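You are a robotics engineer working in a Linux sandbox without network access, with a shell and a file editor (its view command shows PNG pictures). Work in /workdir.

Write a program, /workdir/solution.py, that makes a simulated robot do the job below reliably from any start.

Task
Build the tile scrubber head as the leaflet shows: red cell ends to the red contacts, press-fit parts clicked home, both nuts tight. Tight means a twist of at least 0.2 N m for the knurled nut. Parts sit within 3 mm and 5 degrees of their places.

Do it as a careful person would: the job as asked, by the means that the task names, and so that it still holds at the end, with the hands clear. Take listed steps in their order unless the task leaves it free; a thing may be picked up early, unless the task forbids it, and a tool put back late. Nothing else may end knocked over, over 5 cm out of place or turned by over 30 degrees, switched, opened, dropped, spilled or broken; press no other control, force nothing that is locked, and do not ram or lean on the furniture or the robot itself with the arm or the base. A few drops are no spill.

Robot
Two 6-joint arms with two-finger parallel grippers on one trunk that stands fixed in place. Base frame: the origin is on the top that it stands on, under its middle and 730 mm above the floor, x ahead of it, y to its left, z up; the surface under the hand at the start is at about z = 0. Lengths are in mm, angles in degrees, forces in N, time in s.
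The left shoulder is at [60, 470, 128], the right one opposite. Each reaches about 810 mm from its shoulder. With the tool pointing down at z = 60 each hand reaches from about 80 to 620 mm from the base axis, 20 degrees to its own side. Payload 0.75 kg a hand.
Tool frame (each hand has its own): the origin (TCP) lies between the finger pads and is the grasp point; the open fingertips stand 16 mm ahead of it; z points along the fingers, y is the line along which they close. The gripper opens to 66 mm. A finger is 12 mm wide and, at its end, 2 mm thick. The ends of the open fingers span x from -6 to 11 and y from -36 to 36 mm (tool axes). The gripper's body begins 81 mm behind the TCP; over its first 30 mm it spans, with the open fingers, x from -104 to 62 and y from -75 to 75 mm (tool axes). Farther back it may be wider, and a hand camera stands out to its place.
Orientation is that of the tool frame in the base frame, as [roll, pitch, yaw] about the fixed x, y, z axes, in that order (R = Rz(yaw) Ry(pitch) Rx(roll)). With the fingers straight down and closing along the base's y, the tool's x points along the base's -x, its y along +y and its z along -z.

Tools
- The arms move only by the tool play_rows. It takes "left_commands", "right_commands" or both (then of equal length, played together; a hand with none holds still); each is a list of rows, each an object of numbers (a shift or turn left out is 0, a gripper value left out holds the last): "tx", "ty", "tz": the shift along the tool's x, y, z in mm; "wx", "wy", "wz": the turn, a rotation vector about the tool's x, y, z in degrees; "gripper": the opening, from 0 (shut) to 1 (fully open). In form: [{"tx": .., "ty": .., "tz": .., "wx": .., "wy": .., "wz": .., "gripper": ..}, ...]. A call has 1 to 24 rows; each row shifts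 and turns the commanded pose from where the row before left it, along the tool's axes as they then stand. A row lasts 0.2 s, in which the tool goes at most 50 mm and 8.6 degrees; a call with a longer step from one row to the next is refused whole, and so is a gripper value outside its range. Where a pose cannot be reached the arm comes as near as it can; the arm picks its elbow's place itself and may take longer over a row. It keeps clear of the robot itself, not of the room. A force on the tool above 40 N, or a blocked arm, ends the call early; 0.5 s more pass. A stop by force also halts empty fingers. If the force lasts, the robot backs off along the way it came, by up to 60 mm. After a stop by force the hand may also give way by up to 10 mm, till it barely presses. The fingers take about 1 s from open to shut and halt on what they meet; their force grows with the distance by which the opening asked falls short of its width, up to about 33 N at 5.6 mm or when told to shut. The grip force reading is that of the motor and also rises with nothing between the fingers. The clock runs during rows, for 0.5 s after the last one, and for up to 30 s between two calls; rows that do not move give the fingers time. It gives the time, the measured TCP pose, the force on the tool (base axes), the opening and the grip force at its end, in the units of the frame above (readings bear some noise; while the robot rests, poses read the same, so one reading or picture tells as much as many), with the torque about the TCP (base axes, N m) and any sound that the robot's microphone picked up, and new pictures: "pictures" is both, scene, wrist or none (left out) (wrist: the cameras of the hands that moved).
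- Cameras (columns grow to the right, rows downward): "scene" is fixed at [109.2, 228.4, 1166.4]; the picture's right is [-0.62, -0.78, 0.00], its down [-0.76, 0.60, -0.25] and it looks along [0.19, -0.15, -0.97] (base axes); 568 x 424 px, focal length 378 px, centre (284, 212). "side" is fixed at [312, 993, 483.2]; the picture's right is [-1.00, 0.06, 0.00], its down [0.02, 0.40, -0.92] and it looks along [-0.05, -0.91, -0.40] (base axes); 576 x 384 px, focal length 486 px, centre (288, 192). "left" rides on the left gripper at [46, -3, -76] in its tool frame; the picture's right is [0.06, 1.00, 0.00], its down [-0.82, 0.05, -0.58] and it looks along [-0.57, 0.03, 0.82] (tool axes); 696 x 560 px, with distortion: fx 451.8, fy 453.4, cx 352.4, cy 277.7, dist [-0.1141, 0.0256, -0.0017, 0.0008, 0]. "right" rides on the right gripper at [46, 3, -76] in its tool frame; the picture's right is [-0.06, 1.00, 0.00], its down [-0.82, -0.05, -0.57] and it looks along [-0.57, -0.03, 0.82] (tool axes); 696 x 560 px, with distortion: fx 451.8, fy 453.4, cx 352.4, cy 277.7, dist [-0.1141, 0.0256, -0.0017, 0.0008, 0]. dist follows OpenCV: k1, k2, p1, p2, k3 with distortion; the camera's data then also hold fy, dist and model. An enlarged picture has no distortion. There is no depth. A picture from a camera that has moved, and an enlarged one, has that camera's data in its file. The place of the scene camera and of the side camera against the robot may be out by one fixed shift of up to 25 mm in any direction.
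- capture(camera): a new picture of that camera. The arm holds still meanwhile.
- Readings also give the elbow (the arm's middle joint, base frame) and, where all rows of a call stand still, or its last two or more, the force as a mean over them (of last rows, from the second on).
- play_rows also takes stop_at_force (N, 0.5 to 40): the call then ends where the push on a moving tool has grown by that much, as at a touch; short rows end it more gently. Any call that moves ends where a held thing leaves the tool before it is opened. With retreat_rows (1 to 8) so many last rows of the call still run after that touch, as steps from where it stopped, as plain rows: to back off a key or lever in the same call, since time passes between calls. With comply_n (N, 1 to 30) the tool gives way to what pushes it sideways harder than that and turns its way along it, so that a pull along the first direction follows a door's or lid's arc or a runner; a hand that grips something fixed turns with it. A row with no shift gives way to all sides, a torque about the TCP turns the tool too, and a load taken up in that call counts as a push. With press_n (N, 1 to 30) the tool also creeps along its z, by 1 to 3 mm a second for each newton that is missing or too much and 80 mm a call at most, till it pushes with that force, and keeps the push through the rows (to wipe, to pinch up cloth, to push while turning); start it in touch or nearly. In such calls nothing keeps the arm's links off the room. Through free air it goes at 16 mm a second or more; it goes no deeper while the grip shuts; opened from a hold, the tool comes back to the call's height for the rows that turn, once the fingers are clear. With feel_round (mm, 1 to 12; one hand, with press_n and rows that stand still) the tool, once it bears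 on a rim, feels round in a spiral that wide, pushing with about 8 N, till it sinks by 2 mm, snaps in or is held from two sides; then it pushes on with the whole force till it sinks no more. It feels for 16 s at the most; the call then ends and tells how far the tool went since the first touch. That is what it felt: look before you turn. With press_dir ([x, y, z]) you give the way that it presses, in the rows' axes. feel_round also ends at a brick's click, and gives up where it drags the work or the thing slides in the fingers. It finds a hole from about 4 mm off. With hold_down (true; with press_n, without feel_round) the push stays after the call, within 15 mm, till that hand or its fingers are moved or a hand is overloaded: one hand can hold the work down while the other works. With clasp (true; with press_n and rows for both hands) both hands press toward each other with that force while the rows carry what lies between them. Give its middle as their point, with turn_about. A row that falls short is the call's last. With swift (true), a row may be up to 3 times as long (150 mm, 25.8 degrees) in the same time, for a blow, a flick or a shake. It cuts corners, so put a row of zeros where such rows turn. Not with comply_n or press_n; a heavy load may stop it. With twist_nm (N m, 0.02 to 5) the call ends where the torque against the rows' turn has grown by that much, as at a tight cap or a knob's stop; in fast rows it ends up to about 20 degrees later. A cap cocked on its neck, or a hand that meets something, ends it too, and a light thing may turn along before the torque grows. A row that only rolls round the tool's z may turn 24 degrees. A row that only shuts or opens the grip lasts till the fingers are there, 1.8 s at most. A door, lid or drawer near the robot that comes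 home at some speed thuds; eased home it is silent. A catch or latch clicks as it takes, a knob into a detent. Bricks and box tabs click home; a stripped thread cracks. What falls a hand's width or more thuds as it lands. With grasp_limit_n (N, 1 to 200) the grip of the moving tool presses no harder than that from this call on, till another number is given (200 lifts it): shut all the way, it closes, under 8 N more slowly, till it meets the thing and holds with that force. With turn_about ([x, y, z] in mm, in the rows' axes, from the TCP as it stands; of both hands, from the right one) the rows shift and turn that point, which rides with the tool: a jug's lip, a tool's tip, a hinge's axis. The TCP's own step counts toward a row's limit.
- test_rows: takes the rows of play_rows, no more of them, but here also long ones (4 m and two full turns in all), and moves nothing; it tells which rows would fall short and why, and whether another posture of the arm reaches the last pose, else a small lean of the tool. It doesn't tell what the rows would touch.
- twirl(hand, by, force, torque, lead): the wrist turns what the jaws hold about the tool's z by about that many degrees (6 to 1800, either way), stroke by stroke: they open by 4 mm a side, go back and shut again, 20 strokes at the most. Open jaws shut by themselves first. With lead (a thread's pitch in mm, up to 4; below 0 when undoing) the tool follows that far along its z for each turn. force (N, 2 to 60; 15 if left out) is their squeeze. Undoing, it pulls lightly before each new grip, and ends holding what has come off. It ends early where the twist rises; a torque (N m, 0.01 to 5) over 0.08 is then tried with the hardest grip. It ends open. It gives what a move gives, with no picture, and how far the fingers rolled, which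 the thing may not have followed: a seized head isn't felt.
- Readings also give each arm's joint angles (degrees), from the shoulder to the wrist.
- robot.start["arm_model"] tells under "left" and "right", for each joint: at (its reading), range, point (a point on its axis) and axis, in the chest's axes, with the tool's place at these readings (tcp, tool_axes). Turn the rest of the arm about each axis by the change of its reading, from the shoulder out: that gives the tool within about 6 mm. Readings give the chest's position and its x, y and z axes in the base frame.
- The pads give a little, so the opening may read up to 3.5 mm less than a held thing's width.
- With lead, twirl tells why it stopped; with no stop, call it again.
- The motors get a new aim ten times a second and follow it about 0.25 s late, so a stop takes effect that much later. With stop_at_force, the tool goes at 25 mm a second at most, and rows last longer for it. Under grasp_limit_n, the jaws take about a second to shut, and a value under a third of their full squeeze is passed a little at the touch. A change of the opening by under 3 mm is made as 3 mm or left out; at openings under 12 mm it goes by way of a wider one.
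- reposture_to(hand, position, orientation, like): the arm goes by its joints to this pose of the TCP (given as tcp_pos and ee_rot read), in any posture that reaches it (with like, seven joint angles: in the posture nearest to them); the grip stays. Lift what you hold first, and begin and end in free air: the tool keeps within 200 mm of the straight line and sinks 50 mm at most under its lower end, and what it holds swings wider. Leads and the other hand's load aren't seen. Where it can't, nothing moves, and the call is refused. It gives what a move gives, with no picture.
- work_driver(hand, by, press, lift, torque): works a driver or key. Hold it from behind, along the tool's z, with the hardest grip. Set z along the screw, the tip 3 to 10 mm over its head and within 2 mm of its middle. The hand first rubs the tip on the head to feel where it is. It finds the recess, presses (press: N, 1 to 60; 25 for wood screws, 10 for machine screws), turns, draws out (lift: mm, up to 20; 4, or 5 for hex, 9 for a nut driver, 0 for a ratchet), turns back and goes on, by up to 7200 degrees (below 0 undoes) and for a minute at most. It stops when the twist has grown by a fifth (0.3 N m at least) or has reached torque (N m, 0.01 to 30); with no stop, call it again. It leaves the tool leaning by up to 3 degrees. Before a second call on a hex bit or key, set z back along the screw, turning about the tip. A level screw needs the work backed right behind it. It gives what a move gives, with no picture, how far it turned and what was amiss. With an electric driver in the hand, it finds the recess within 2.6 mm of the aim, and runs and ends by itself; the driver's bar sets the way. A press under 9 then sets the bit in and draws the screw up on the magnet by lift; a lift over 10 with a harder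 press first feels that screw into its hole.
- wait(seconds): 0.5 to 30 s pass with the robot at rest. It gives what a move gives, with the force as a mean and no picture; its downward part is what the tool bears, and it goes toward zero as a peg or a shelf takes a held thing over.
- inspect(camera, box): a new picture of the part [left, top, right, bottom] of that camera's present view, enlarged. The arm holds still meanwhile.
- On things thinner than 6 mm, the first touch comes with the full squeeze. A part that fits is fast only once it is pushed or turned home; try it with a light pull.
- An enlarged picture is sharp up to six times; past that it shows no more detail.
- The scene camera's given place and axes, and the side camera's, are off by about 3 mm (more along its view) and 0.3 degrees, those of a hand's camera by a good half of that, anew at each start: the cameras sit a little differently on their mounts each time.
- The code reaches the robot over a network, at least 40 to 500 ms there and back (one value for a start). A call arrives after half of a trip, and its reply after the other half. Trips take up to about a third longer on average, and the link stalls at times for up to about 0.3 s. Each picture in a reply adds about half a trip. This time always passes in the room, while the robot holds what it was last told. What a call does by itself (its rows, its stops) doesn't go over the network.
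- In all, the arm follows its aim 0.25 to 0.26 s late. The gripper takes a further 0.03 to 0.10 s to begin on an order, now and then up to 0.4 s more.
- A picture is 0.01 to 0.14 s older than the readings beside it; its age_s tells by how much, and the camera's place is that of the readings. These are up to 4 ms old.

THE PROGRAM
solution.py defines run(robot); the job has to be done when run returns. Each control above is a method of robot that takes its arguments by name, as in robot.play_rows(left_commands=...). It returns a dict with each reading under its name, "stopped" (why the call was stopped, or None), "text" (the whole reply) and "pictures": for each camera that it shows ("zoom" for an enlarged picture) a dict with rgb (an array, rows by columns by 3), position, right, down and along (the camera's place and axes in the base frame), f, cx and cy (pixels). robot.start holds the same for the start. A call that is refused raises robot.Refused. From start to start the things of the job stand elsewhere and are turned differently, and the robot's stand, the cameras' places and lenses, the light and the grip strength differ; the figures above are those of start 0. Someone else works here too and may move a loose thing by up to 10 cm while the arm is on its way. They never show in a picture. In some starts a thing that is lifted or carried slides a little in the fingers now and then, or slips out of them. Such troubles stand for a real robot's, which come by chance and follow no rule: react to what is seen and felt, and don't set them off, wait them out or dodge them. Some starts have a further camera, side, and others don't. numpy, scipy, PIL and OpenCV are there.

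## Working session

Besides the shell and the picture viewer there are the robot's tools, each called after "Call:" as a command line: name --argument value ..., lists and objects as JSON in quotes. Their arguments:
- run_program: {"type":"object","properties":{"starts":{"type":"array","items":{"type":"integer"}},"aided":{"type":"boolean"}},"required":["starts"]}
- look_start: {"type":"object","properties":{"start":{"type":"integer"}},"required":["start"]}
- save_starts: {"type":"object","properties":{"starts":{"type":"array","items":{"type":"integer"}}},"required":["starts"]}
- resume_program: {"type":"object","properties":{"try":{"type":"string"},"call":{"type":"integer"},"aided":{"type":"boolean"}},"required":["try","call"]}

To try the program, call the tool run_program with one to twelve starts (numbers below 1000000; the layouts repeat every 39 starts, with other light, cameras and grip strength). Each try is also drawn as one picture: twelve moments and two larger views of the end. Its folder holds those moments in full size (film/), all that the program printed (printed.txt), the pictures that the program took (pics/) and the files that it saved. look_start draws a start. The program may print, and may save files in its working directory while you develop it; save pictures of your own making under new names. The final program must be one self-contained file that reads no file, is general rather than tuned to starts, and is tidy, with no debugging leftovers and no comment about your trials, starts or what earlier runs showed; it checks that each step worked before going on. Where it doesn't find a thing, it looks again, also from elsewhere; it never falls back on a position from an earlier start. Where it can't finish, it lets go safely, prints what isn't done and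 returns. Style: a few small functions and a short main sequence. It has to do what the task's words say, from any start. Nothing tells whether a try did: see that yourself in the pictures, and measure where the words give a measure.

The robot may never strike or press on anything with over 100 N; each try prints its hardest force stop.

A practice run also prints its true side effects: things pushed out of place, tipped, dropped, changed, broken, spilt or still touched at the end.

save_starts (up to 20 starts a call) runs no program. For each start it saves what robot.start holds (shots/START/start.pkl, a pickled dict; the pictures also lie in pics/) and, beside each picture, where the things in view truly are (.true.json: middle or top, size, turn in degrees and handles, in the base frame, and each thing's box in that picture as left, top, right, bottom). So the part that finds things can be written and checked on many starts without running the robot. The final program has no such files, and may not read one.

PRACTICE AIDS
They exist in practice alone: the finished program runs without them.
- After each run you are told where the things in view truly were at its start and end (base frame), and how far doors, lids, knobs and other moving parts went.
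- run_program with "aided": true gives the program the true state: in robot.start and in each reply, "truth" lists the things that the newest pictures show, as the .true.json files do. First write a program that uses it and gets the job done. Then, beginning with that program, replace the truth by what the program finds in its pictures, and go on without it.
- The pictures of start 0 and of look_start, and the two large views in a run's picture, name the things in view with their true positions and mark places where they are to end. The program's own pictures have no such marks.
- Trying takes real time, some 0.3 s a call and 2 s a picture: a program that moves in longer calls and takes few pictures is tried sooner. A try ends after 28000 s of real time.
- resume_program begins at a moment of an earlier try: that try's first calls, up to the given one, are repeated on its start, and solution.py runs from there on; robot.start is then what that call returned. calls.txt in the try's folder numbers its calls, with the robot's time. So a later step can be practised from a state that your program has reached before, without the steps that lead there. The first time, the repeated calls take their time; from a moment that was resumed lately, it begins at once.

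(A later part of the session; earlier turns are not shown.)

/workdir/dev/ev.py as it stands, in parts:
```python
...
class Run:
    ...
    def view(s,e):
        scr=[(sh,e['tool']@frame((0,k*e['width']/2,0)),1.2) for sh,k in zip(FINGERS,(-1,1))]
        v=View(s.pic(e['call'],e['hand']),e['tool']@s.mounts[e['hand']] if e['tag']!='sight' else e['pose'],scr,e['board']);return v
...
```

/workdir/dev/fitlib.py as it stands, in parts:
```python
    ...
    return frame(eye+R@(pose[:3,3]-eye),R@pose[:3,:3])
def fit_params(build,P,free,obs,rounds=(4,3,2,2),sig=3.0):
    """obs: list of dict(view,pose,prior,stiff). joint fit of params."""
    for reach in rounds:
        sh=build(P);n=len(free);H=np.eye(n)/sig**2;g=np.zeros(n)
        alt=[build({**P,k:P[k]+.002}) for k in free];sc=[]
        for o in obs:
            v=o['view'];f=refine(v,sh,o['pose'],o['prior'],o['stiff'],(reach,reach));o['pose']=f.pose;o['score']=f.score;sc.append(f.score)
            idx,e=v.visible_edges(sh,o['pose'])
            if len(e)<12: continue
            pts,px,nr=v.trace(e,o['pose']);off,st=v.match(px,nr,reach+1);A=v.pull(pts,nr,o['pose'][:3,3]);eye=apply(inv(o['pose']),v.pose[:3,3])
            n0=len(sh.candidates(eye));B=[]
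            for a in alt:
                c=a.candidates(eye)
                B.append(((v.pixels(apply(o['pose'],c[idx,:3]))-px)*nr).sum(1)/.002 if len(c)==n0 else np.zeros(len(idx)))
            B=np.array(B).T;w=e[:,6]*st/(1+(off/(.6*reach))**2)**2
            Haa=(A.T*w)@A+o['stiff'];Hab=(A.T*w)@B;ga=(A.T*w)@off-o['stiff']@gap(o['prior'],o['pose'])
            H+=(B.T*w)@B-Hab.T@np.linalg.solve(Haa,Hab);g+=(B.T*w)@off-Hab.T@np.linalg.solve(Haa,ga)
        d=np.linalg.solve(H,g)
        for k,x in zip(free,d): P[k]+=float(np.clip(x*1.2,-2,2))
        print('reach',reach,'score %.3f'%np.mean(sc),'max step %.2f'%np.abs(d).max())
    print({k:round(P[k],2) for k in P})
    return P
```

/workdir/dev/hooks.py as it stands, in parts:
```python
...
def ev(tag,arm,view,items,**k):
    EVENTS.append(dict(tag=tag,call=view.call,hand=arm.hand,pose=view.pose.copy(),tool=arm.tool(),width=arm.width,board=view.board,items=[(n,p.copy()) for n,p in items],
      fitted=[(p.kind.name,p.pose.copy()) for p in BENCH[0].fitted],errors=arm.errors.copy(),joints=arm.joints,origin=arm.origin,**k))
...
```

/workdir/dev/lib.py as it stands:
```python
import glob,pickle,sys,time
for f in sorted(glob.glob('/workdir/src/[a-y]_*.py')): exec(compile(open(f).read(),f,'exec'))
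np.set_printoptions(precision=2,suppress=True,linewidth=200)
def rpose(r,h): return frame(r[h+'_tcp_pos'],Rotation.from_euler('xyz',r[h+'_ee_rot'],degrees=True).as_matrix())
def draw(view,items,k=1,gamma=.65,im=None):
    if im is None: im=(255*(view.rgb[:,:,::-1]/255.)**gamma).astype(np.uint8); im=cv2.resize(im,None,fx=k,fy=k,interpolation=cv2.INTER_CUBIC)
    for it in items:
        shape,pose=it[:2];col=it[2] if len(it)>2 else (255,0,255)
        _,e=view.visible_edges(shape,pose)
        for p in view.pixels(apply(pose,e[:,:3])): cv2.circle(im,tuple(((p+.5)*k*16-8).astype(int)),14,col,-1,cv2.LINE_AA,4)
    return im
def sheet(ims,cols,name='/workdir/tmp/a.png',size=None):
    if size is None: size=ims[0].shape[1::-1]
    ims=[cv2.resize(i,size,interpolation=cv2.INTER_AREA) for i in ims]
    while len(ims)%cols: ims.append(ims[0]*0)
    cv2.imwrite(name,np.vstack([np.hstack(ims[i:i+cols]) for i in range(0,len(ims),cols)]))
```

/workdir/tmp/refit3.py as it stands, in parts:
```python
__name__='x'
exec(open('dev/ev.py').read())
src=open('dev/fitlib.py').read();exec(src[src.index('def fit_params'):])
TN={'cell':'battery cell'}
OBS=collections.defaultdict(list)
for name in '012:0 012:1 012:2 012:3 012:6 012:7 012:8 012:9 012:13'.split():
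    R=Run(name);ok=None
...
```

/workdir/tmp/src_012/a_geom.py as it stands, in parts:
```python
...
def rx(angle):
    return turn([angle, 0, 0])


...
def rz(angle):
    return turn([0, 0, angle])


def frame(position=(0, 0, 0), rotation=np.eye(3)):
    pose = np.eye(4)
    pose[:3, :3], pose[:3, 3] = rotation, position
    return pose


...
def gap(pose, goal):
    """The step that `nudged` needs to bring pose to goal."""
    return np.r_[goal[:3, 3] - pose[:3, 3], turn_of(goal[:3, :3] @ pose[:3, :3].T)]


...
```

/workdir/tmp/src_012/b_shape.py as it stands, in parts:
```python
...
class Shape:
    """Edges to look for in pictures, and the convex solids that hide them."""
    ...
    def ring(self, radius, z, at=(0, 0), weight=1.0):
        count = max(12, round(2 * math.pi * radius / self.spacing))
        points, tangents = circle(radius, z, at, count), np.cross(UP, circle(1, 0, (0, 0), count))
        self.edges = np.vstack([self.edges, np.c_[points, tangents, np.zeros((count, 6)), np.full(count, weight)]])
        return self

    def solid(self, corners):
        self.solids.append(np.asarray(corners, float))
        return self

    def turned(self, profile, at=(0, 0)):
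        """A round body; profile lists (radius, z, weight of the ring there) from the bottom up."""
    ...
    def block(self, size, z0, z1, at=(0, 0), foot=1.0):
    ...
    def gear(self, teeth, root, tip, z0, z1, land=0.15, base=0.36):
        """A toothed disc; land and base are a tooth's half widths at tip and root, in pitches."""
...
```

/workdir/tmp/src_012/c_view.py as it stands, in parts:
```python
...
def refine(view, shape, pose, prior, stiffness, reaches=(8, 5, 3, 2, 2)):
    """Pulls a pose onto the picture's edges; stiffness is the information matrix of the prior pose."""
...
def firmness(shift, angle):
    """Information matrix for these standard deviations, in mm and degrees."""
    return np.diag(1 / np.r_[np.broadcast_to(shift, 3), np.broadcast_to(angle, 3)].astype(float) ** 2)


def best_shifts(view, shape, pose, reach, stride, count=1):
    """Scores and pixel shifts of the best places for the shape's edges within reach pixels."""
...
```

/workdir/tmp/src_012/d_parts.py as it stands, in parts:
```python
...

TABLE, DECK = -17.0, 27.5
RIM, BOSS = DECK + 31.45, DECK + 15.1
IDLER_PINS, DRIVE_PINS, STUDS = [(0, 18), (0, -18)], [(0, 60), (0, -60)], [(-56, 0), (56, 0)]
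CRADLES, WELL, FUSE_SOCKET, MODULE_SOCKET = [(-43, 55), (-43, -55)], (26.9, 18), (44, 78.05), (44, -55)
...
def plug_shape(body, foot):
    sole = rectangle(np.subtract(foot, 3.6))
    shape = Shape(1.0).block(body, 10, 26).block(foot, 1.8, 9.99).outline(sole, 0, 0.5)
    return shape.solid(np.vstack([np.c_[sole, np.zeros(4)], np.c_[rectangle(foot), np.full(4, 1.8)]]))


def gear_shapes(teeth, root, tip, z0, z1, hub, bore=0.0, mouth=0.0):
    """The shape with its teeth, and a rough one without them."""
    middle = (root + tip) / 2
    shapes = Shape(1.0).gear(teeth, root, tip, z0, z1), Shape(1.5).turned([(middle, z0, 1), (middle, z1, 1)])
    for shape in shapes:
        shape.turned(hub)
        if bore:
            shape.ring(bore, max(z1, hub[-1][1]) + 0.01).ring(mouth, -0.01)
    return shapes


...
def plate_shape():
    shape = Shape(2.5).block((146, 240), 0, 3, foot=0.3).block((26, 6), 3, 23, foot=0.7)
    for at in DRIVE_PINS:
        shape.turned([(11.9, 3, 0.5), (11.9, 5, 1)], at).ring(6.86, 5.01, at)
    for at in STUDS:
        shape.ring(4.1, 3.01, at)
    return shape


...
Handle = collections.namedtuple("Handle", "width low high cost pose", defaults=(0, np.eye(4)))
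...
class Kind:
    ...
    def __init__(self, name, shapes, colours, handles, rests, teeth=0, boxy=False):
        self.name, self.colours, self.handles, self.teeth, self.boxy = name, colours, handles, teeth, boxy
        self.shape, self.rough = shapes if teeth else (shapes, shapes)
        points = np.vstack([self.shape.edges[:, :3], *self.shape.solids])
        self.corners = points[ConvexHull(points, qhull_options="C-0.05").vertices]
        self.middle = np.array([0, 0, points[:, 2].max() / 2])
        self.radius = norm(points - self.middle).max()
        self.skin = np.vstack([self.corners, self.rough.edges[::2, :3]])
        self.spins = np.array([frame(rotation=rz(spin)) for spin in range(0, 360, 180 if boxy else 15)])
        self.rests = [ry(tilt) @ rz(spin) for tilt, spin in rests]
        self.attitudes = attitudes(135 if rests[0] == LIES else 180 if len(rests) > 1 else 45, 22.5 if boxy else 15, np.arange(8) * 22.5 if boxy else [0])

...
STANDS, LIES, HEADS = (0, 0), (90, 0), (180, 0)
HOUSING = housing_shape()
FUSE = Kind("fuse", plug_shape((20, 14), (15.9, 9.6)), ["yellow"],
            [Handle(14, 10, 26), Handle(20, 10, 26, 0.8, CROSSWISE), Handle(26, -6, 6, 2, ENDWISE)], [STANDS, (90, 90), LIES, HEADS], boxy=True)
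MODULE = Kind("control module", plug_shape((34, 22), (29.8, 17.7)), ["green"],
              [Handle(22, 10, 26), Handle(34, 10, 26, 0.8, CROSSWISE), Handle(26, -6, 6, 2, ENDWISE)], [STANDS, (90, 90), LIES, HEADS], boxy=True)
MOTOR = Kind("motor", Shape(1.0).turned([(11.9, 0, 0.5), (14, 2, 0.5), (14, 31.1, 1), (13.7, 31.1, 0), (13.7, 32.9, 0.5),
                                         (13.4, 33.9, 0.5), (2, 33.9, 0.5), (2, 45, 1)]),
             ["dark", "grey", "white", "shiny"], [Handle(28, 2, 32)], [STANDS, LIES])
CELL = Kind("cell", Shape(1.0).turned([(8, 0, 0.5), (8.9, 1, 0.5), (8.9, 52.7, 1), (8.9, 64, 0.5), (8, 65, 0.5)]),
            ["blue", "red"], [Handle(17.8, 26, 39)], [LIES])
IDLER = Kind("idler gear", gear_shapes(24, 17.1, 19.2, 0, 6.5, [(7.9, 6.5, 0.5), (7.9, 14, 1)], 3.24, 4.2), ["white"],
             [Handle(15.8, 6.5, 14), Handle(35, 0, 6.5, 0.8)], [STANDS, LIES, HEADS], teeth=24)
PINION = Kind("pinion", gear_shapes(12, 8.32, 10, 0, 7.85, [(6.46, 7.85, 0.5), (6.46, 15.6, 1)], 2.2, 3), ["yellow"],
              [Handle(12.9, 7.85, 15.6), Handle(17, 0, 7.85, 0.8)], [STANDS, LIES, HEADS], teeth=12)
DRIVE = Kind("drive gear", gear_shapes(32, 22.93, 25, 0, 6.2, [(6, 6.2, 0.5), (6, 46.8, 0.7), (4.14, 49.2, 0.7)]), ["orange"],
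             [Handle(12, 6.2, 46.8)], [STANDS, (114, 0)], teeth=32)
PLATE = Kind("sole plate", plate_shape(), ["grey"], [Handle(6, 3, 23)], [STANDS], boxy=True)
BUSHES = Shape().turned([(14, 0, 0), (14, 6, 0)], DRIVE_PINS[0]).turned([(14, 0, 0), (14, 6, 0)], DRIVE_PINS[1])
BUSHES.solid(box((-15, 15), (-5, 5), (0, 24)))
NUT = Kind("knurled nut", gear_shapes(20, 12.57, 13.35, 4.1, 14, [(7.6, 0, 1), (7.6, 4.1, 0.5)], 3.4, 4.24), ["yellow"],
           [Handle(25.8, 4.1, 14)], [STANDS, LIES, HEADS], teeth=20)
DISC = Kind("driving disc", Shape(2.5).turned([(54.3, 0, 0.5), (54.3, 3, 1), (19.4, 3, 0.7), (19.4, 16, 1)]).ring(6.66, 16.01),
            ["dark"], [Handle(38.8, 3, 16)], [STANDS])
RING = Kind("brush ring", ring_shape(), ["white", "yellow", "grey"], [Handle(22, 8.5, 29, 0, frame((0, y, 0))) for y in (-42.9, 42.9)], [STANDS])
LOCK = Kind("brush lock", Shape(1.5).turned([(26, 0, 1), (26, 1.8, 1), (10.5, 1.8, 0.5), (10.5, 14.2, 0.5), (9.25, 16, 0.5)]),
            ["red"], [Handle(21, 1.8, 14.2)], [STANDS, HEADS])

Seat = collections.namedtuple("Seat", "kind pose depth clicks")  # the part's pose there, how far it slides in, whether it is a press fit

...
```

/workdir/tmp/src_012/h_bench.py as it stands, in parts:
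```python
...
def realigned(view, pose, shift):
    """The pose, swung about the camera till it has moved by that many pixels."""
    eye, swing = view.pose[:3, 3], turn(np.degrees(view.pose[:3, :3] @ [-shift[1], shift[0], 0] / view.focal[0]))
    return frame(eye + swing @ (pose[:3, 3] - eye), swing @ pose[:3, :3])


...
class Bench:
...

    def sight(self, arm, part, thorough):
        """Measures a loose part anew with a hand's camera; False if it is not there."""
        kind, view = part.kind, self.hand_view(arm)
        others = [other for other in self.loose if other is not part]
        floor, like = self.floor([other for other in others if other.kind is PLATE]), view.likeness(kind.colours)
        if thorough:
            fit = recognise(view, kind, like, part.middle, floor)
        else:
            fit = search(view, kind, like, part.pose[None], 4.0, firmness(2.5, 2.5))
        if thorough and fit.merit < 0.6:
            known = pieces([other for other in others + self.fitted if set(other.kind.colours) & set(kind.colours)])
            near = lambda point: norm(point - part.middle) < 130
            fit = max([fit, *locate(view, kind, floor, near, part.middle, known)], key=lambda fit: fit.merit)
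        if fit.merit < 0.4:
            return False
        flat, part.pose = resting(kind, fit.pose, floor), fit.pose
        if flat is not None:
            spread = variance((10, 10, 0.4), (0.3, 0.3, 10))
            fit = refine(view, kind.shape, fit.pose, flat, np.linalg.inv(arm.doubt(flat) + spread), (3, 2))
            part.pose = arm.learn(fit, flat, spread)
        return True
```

```bash
cd /workdir; cat > tmp/refit4.py <<'E'
__name__='x'
exec(open('dev/ev.py').read())
src=open('dev/fitlib.py').read();exec(src[src.index('def fit_params'):])
O=[];ims=[]
def build(P):
    shape = Shape(2.5).block((146, 240), 0, P['t'], foot=0.3).block((P['a'], P['b']), P['t'], 23, foot=0.7)
    for at in DRIVE_PINS: shape.turned([(P['R'], P['t'], 0.5), (P['R'], P['h'], 1)], at).ring(P['r'], P['h']+.01, at)
    for at in STUDS: shape.ring(P['s'], P['t']+.01, at)
    return shape
for name in '012:0 012:1 012:2 012:3 012:6 012:7 012:8 012:9 012:13'.split():
    R=Run(name)
    for e in R.events:
        if e['tag']=='sight' and e['items'][0][0]=='sole plate':
            v=R.view(e);P=e['prior']
            st=[realigned(v,P,s) for _,s in best_shifts(v,PLATE.shape,P,40,3,3)]
            f=max((refine(v,PLATE.shape,s,s,firmness(4,2),(12,8,5,3,2,2)) for s in st),key=lambda f:f.score)
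            print(name,e['call'],e['thorough'],f.score,gap(P,f.pose))
            O.append(dict(view=v,pose=f.pose,prior=f.pose,stiff=firmness(4,2)))
P=fit_params(build,dict(t=3,a=26,b=6,R=11.9,h=5,r=6.86,s=4.1),list('tabRhrs'),O,(3,3,3,2,2,2))
sheet([draw(o['view'],[(build(P),o['pose'])],1) for o in O[:6]],3,size=(640,515))
E
python3 tmp/refit4.py | cut -c1-200
```

```text
012:0 31 True 0.7532888644895617 [-0.12 -0.43  2.22  0.29  0.05  0.01]
012:0 68 True 0.7578188484849897 [-1.07 -1.38  2.5   0.33  0.08  0.05]
012:1 28 True 0.7680097356215306 [ 0.85  0.65  2.26  0.43 -0.41 -0.18]
012:1 29 False 0.7185700959751271 [ 0.25  0.19  0.88  0.62 -0.23  0.01]
012:1 48 True 0.7624242168483726 [-0.57 -0.43  1.4   0.36 -0.27 -0.1 ]
012:1 49 False 0.7186265222400189 [ 0.25  0.34  0.81  0.52 -0.08 -0.07]
012:8 53 True 0.7481473564908864 [0.51 0.4  0.8  0.26 0.17 0.22]
012:8 54 False 0.6555241528393946 [0.21 0.05 1.48 0.48 0.58 0.08]
012:8 71 True 0.7472858277461975 [0.43 0.04 0.51 0.26 0.18 0.24]
012:8 72 False 0.6413428023549546 [ 0.44  0.19  1.38  0.46  0.5  -0.01]
reach 3 score 0.729 max step 0.45
reach 3 score 0.741 max step 0.46
reach 3 score 0.746 max step 0.42
reach 2 score 0.751 max step 0.07
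reach 2 score 0.754 max step 0.05
reach 2 score 0.755 max step 0.03
{'t': 3.98, 'a': 26.62, 'b': 5.83, 'R': 11.89, 'h': 6.72, 'r': 7.18, 's': 4.13}
```

View /workdir/tmp/a.png

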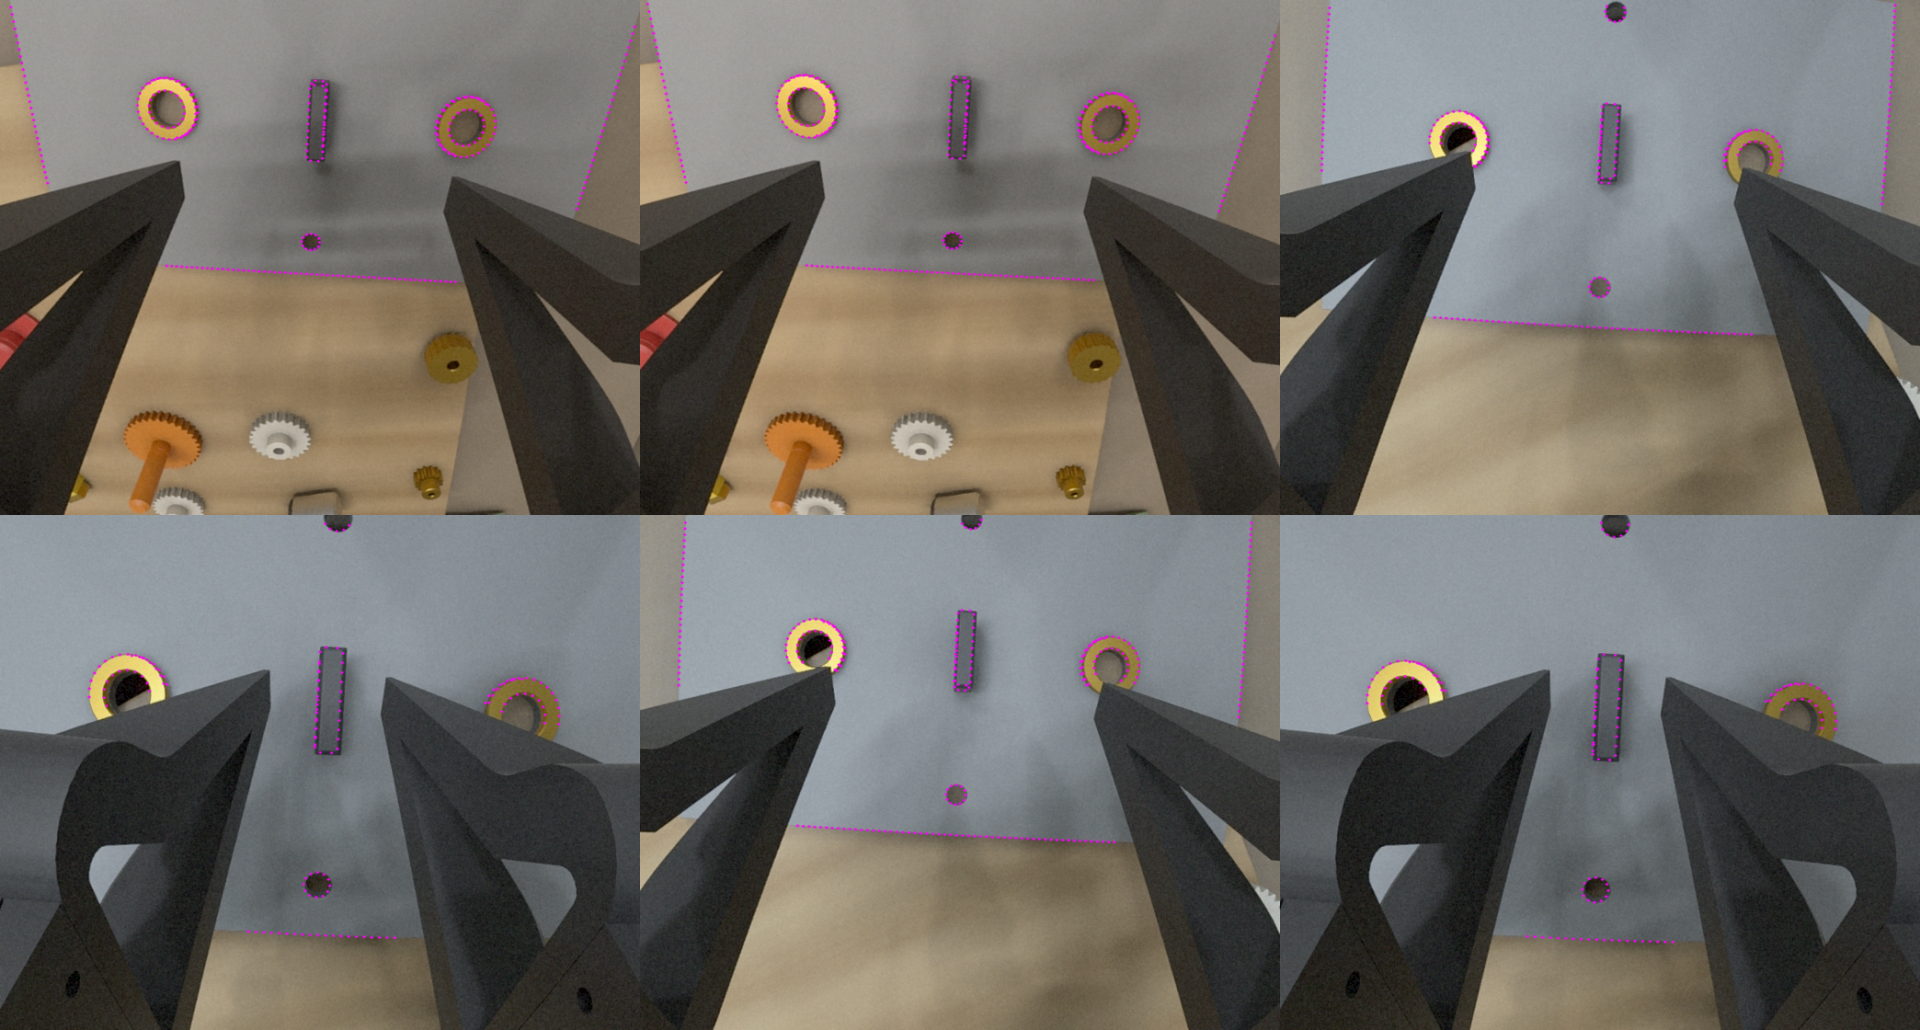

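```bash
cd /workdir
grep -h -A3 "grip left w13\|grip right w13" runs/012_start9/trace.txt | cut -c1-150; grep -h "fingers 0 -> 15.1" -B1 -A1 runs/012_start9/trace.txt | cut -c1-150
python3 - <<'E'
import re
p='src/d_parts.py';s=open(p).read()
def rep(a,b):
    global s
    assert s.count(a)==1,(a,s.count(a));s=s.replace(a,b)
rep("TABLE, DECK = -17.0, 27.5\nRIM, BOSS = DECK + 31.45, DECK + 15.1","TABLE, DECK = -17.0, 27.2\nRIM, BOSS = DECK + 31.45, DECK + 15.1\nSOLE, SHAFT_TOP = RIM + 0.4, BOSS + 50")
rep('''    """The shape with its teeth, and a rough one without them."""
    middle = (root + tip) / 2
    shapes = Shape(1.0).gear(teeth, root, tip, z0, z1), Shape(1.5).turned([(middle, z0, 1), (middle, z1, 1)])
''','''    """The shape with its teeth, a rough one with a smooth rim, and one with only the edges that stay as it spins."""
    middle = (root + tip) / 2
    rough = Shape(1.5).turned([(middle, z0, 1), (middle, z1, 1)])
    shapes = Shape(1.0).gear(teeth, root, tip, z0, z1), rough, Shape(1.5).solid(rough.solids[0])
''')
rep('''Shape(2.5).block((146, 240), 0, 3, foot=0.3).block((26, 6), 3, 23, foot=0.7)''','''Shape(2.5).block((146, 240), 0, 4, foot=0.3).block((26.4, 5.9), 4, 23, foot=0.7)''')
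rep('''[(11.9, 3, 0.5), (11.9, 5, 1)], at).ring(6.86, 5.01, at)''','''[(11.9, 4, 0.5), (11.9, 6.6, 1)], at).ring(7.15, 6.61, at)''')
rep("shape.ring(4.1, 3.01, at)","shape.ring(4.1, 4.01, at)")
rep("self.shape, self.rough = shapes if teeth else (shapes, shapes)","self.shape, self.rough, self.core = shapes if teeth else [shapes] * 3")
rep("plug_shape((20, 14), (15.9, 9.6))","plug_shape((19.8, 13.8), (15.8, 9.5))")
rep('''plug_shape((34, 22), (29.8, 17.7))''','''plug_shape((33.8, 21.8), (29.7, 17.6))''')
rep("[(8, 0, 0.5), (8.9, 1, 0.5), (8.9, 52.7, 1), (8.9, 64, 0.5), (8, 65, 0.5)]","[(8.15, 0, 0.5), (9, 1, 0.5), (9, 52.9, 1), (9, 64.4, 0.5), (8.15, 65.4, 0.5)]")
rep("Handle(17.8, 26, 39)","Handle(18, 26, 39)")
rep("gear_shapes(24, 17.1, 19.2, 0, 6.5, [(7.9, 6.5, 0.5), (7.9, 14, 1)], 3.24, 4.2)","gear_shapes(24, 17.1, 19.3, 0, 7.2, [(8.05, 7.2, 0.5), (8.05, 14.9, 1)], 3.28, 4.24)")
rep("[Handle(15.8, 6.5, 14), Handle(35, 0, 6.5, 0.8)]","[Handle(16, 7.2, 14.9), Handle(35, 0, 7.2, 0.8)]")
rep("gear_shapes(12, 8.32, 10, 0, 7.85, [(6.46, 7.85, 0.5), (6.46, 15.6, 1)], 2.2, 3)","gear_shapes(12, 8.15, 9.95, 0, 8.3, [(6.45, 8.3, 0.5), (6.45, 16.1, 1)], 2.3, 3)")
rep("[Handle(12.9, 7.85, 15.6), Handle(17, 0, 7.85, 0.8)]","[Handle(12.9, 8.3, 16.1), Handle(17, 0, 8.3, 0.8)]")
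rep("gear_shapes(32, 22.93, 25, 0, 6.2, [(6, 6.2, 0.5), (6, 46.8, 0.7), (4.14, 49.2, 0.7)])","gear_shapes(32, 23.25, 25.33, 0, 7, [(6.17, 7, 0.5), (6.17, 48.1, 0.7), (4.3, 50.1, 0.7)])")
rep("[Handle(12, 6.2, 46.8)]","[Handle(12.3, 7, 48)]")
rep("[Handle(6, 3, 23)]","[Handle(6, 4, 23)]")
rep("(14, 6, 0)], DRIVE_PINS[0]).turned([(14, 0, 0), (14, 6, 0)]","(14, 7, 0)], DRIVE_PINS[0]).turned([(14, 0, 0), (14, 7, 0)]")
rep("gear_shapes(20, 12.57, 13.35, 4.1, 14, [(7.6, 0, 1), (7.6, 4.1, 0.5)], 3.4, 4.24)","gear_shapes(20, 12.7, 13.45, 4.1, 14.1, [(7.6, 0, 1), (7.6, 4.1, 0.5)], 3.3, 4.4)")
rep("[(54.3, 0, 0.5), (54.3, 3, 1), (19.4, 3, 0.7), (19.4, 16, 1)]","[(54.3, 0, 0.5), (54.3, 5, 1), (19.6, 5, 0.7), (19.6, 16, 1)]")
rep(".ring(6.66, 16.01)",".ring(6.75, 16.01)")
rep("[Handle(38.8, 3, 16)]","[Handle(39.5, 5, 16)]")
rep('''["red"], [Handle(21, 1.8, 14.2)], [STANDS, HEADS])''','''["red"], [Handle(21, 1.8, 14.2)], [STANDS, (144, 0), HEADS])''')
i=s.index("Seat = collections.namedtuple")
s=s[:i].rstrip()+'''


class Seat:
    """A part's pose in the assembly, how far it slides in from the mouth, whether it is a press fit, and what is in it."""

    def __init__(self, kind, pose, depth, clicks):
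        self.kind, self.pose, self.depth, self.clicks = kind, pose, depth, clicks
        self.part, self.tried, self.done = None, False, False


def seats_of(kind, places, z, mouth, clicks=False, rotation=np.eye(3)):
    return [Seat(kind, frame((*place, z), rotation), mouth - z, clicks) for place in places]


def leaflet_steps(red_ends):
    """All seats in the leaflet's order; red_ends tells for each cell holder on which side (y) its red contact is."""
    cells = [Seat(CELL, frame((x, y - 32.7 * end, DECK + 11.6), rx(-90 * end)), 14.2, True) for (x, y), end in zip(CRADLES, red_ends)]
    return [*seats_of(FUSE, [FUSE_SOCKET], DECK, DECK + 9.25, True, rz(90)),
            *seats_of(MODULE, [MODULE_SOCKET], DECK, DECK + 9.25, True, rz(90)),
            *seats_of(MOTOR, [WELL], DECK - 20, DECK),
            *cells,
            *seats_of(IDLER, IDLER_PINS, BOSS, BOSS + 13),
            *seats_of(PINION, [WELL], BOSS, DECK + 25, True),
            *seats_of(DRIVE, DRIVE_PINS, BOSS, BOSS + 13),
            *seats_of(PLATE, [(0, 0)], SOLE, SHAFT_TOP),
            *seats_of(NUT, STUDS, SOLE + 4.2, RIM + 17.3),
            *seats_of(DISC, DRIVE_PINS, SOLE + 6.6, SHAFT_TOP),
            *seats_of(RING, DRIVE_PINS, SOLE + 11.6, SOLE + 22.6),
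            *seats_of(LOCK, DRIVE_PINS, SOLE + 22.6, SHAFT_TOP, True)]
'''
open(p,'w').write(s)
E
```

```text
 115  291.0  grip left w13 tooltilt 8 q [ 12.  16. 106.  -1.  50.  17.]
 116  293.5   sight pinion True  m1.05 s0.59 tilt 0 [ 78.8 381.9   7.7] moved [-0.   0.4  0. ] arm [-0.2 -0.   0.4 -0.   0.   0. ]
 118  296.3   fingers 0 -> 15.1 tip [ 80.  382.4   7.7]
 119  298.5   hold s0.63 slid [-0.5  0.1  0.2 -0.2 -0.1  0. ] at [ 78.2 383.   17.9] ax [-0.1 -0.4] F [-1.6  0.1 -9.3] w15.1
 116  293.5   sight pinion True  m1.05 s0.59 tilt 0 [ 78.8 381.9   7.7] moved [-0.   0.4  0. ] arm [-0.2 -0.   0.4 -0.   0.   0. ]
 118  296.3   fingers 0 -> 15.1 tip [ 80.  382.4   7.7]
 119  298.5   hold s0.63 slid [-0.5  0.1  0.2 -0.2 -0.1  0. ] at [ 78.2 383.   17.9] ax [-0.1 -0.4] F [-1.6  0.1 -9.3] w15.1
```

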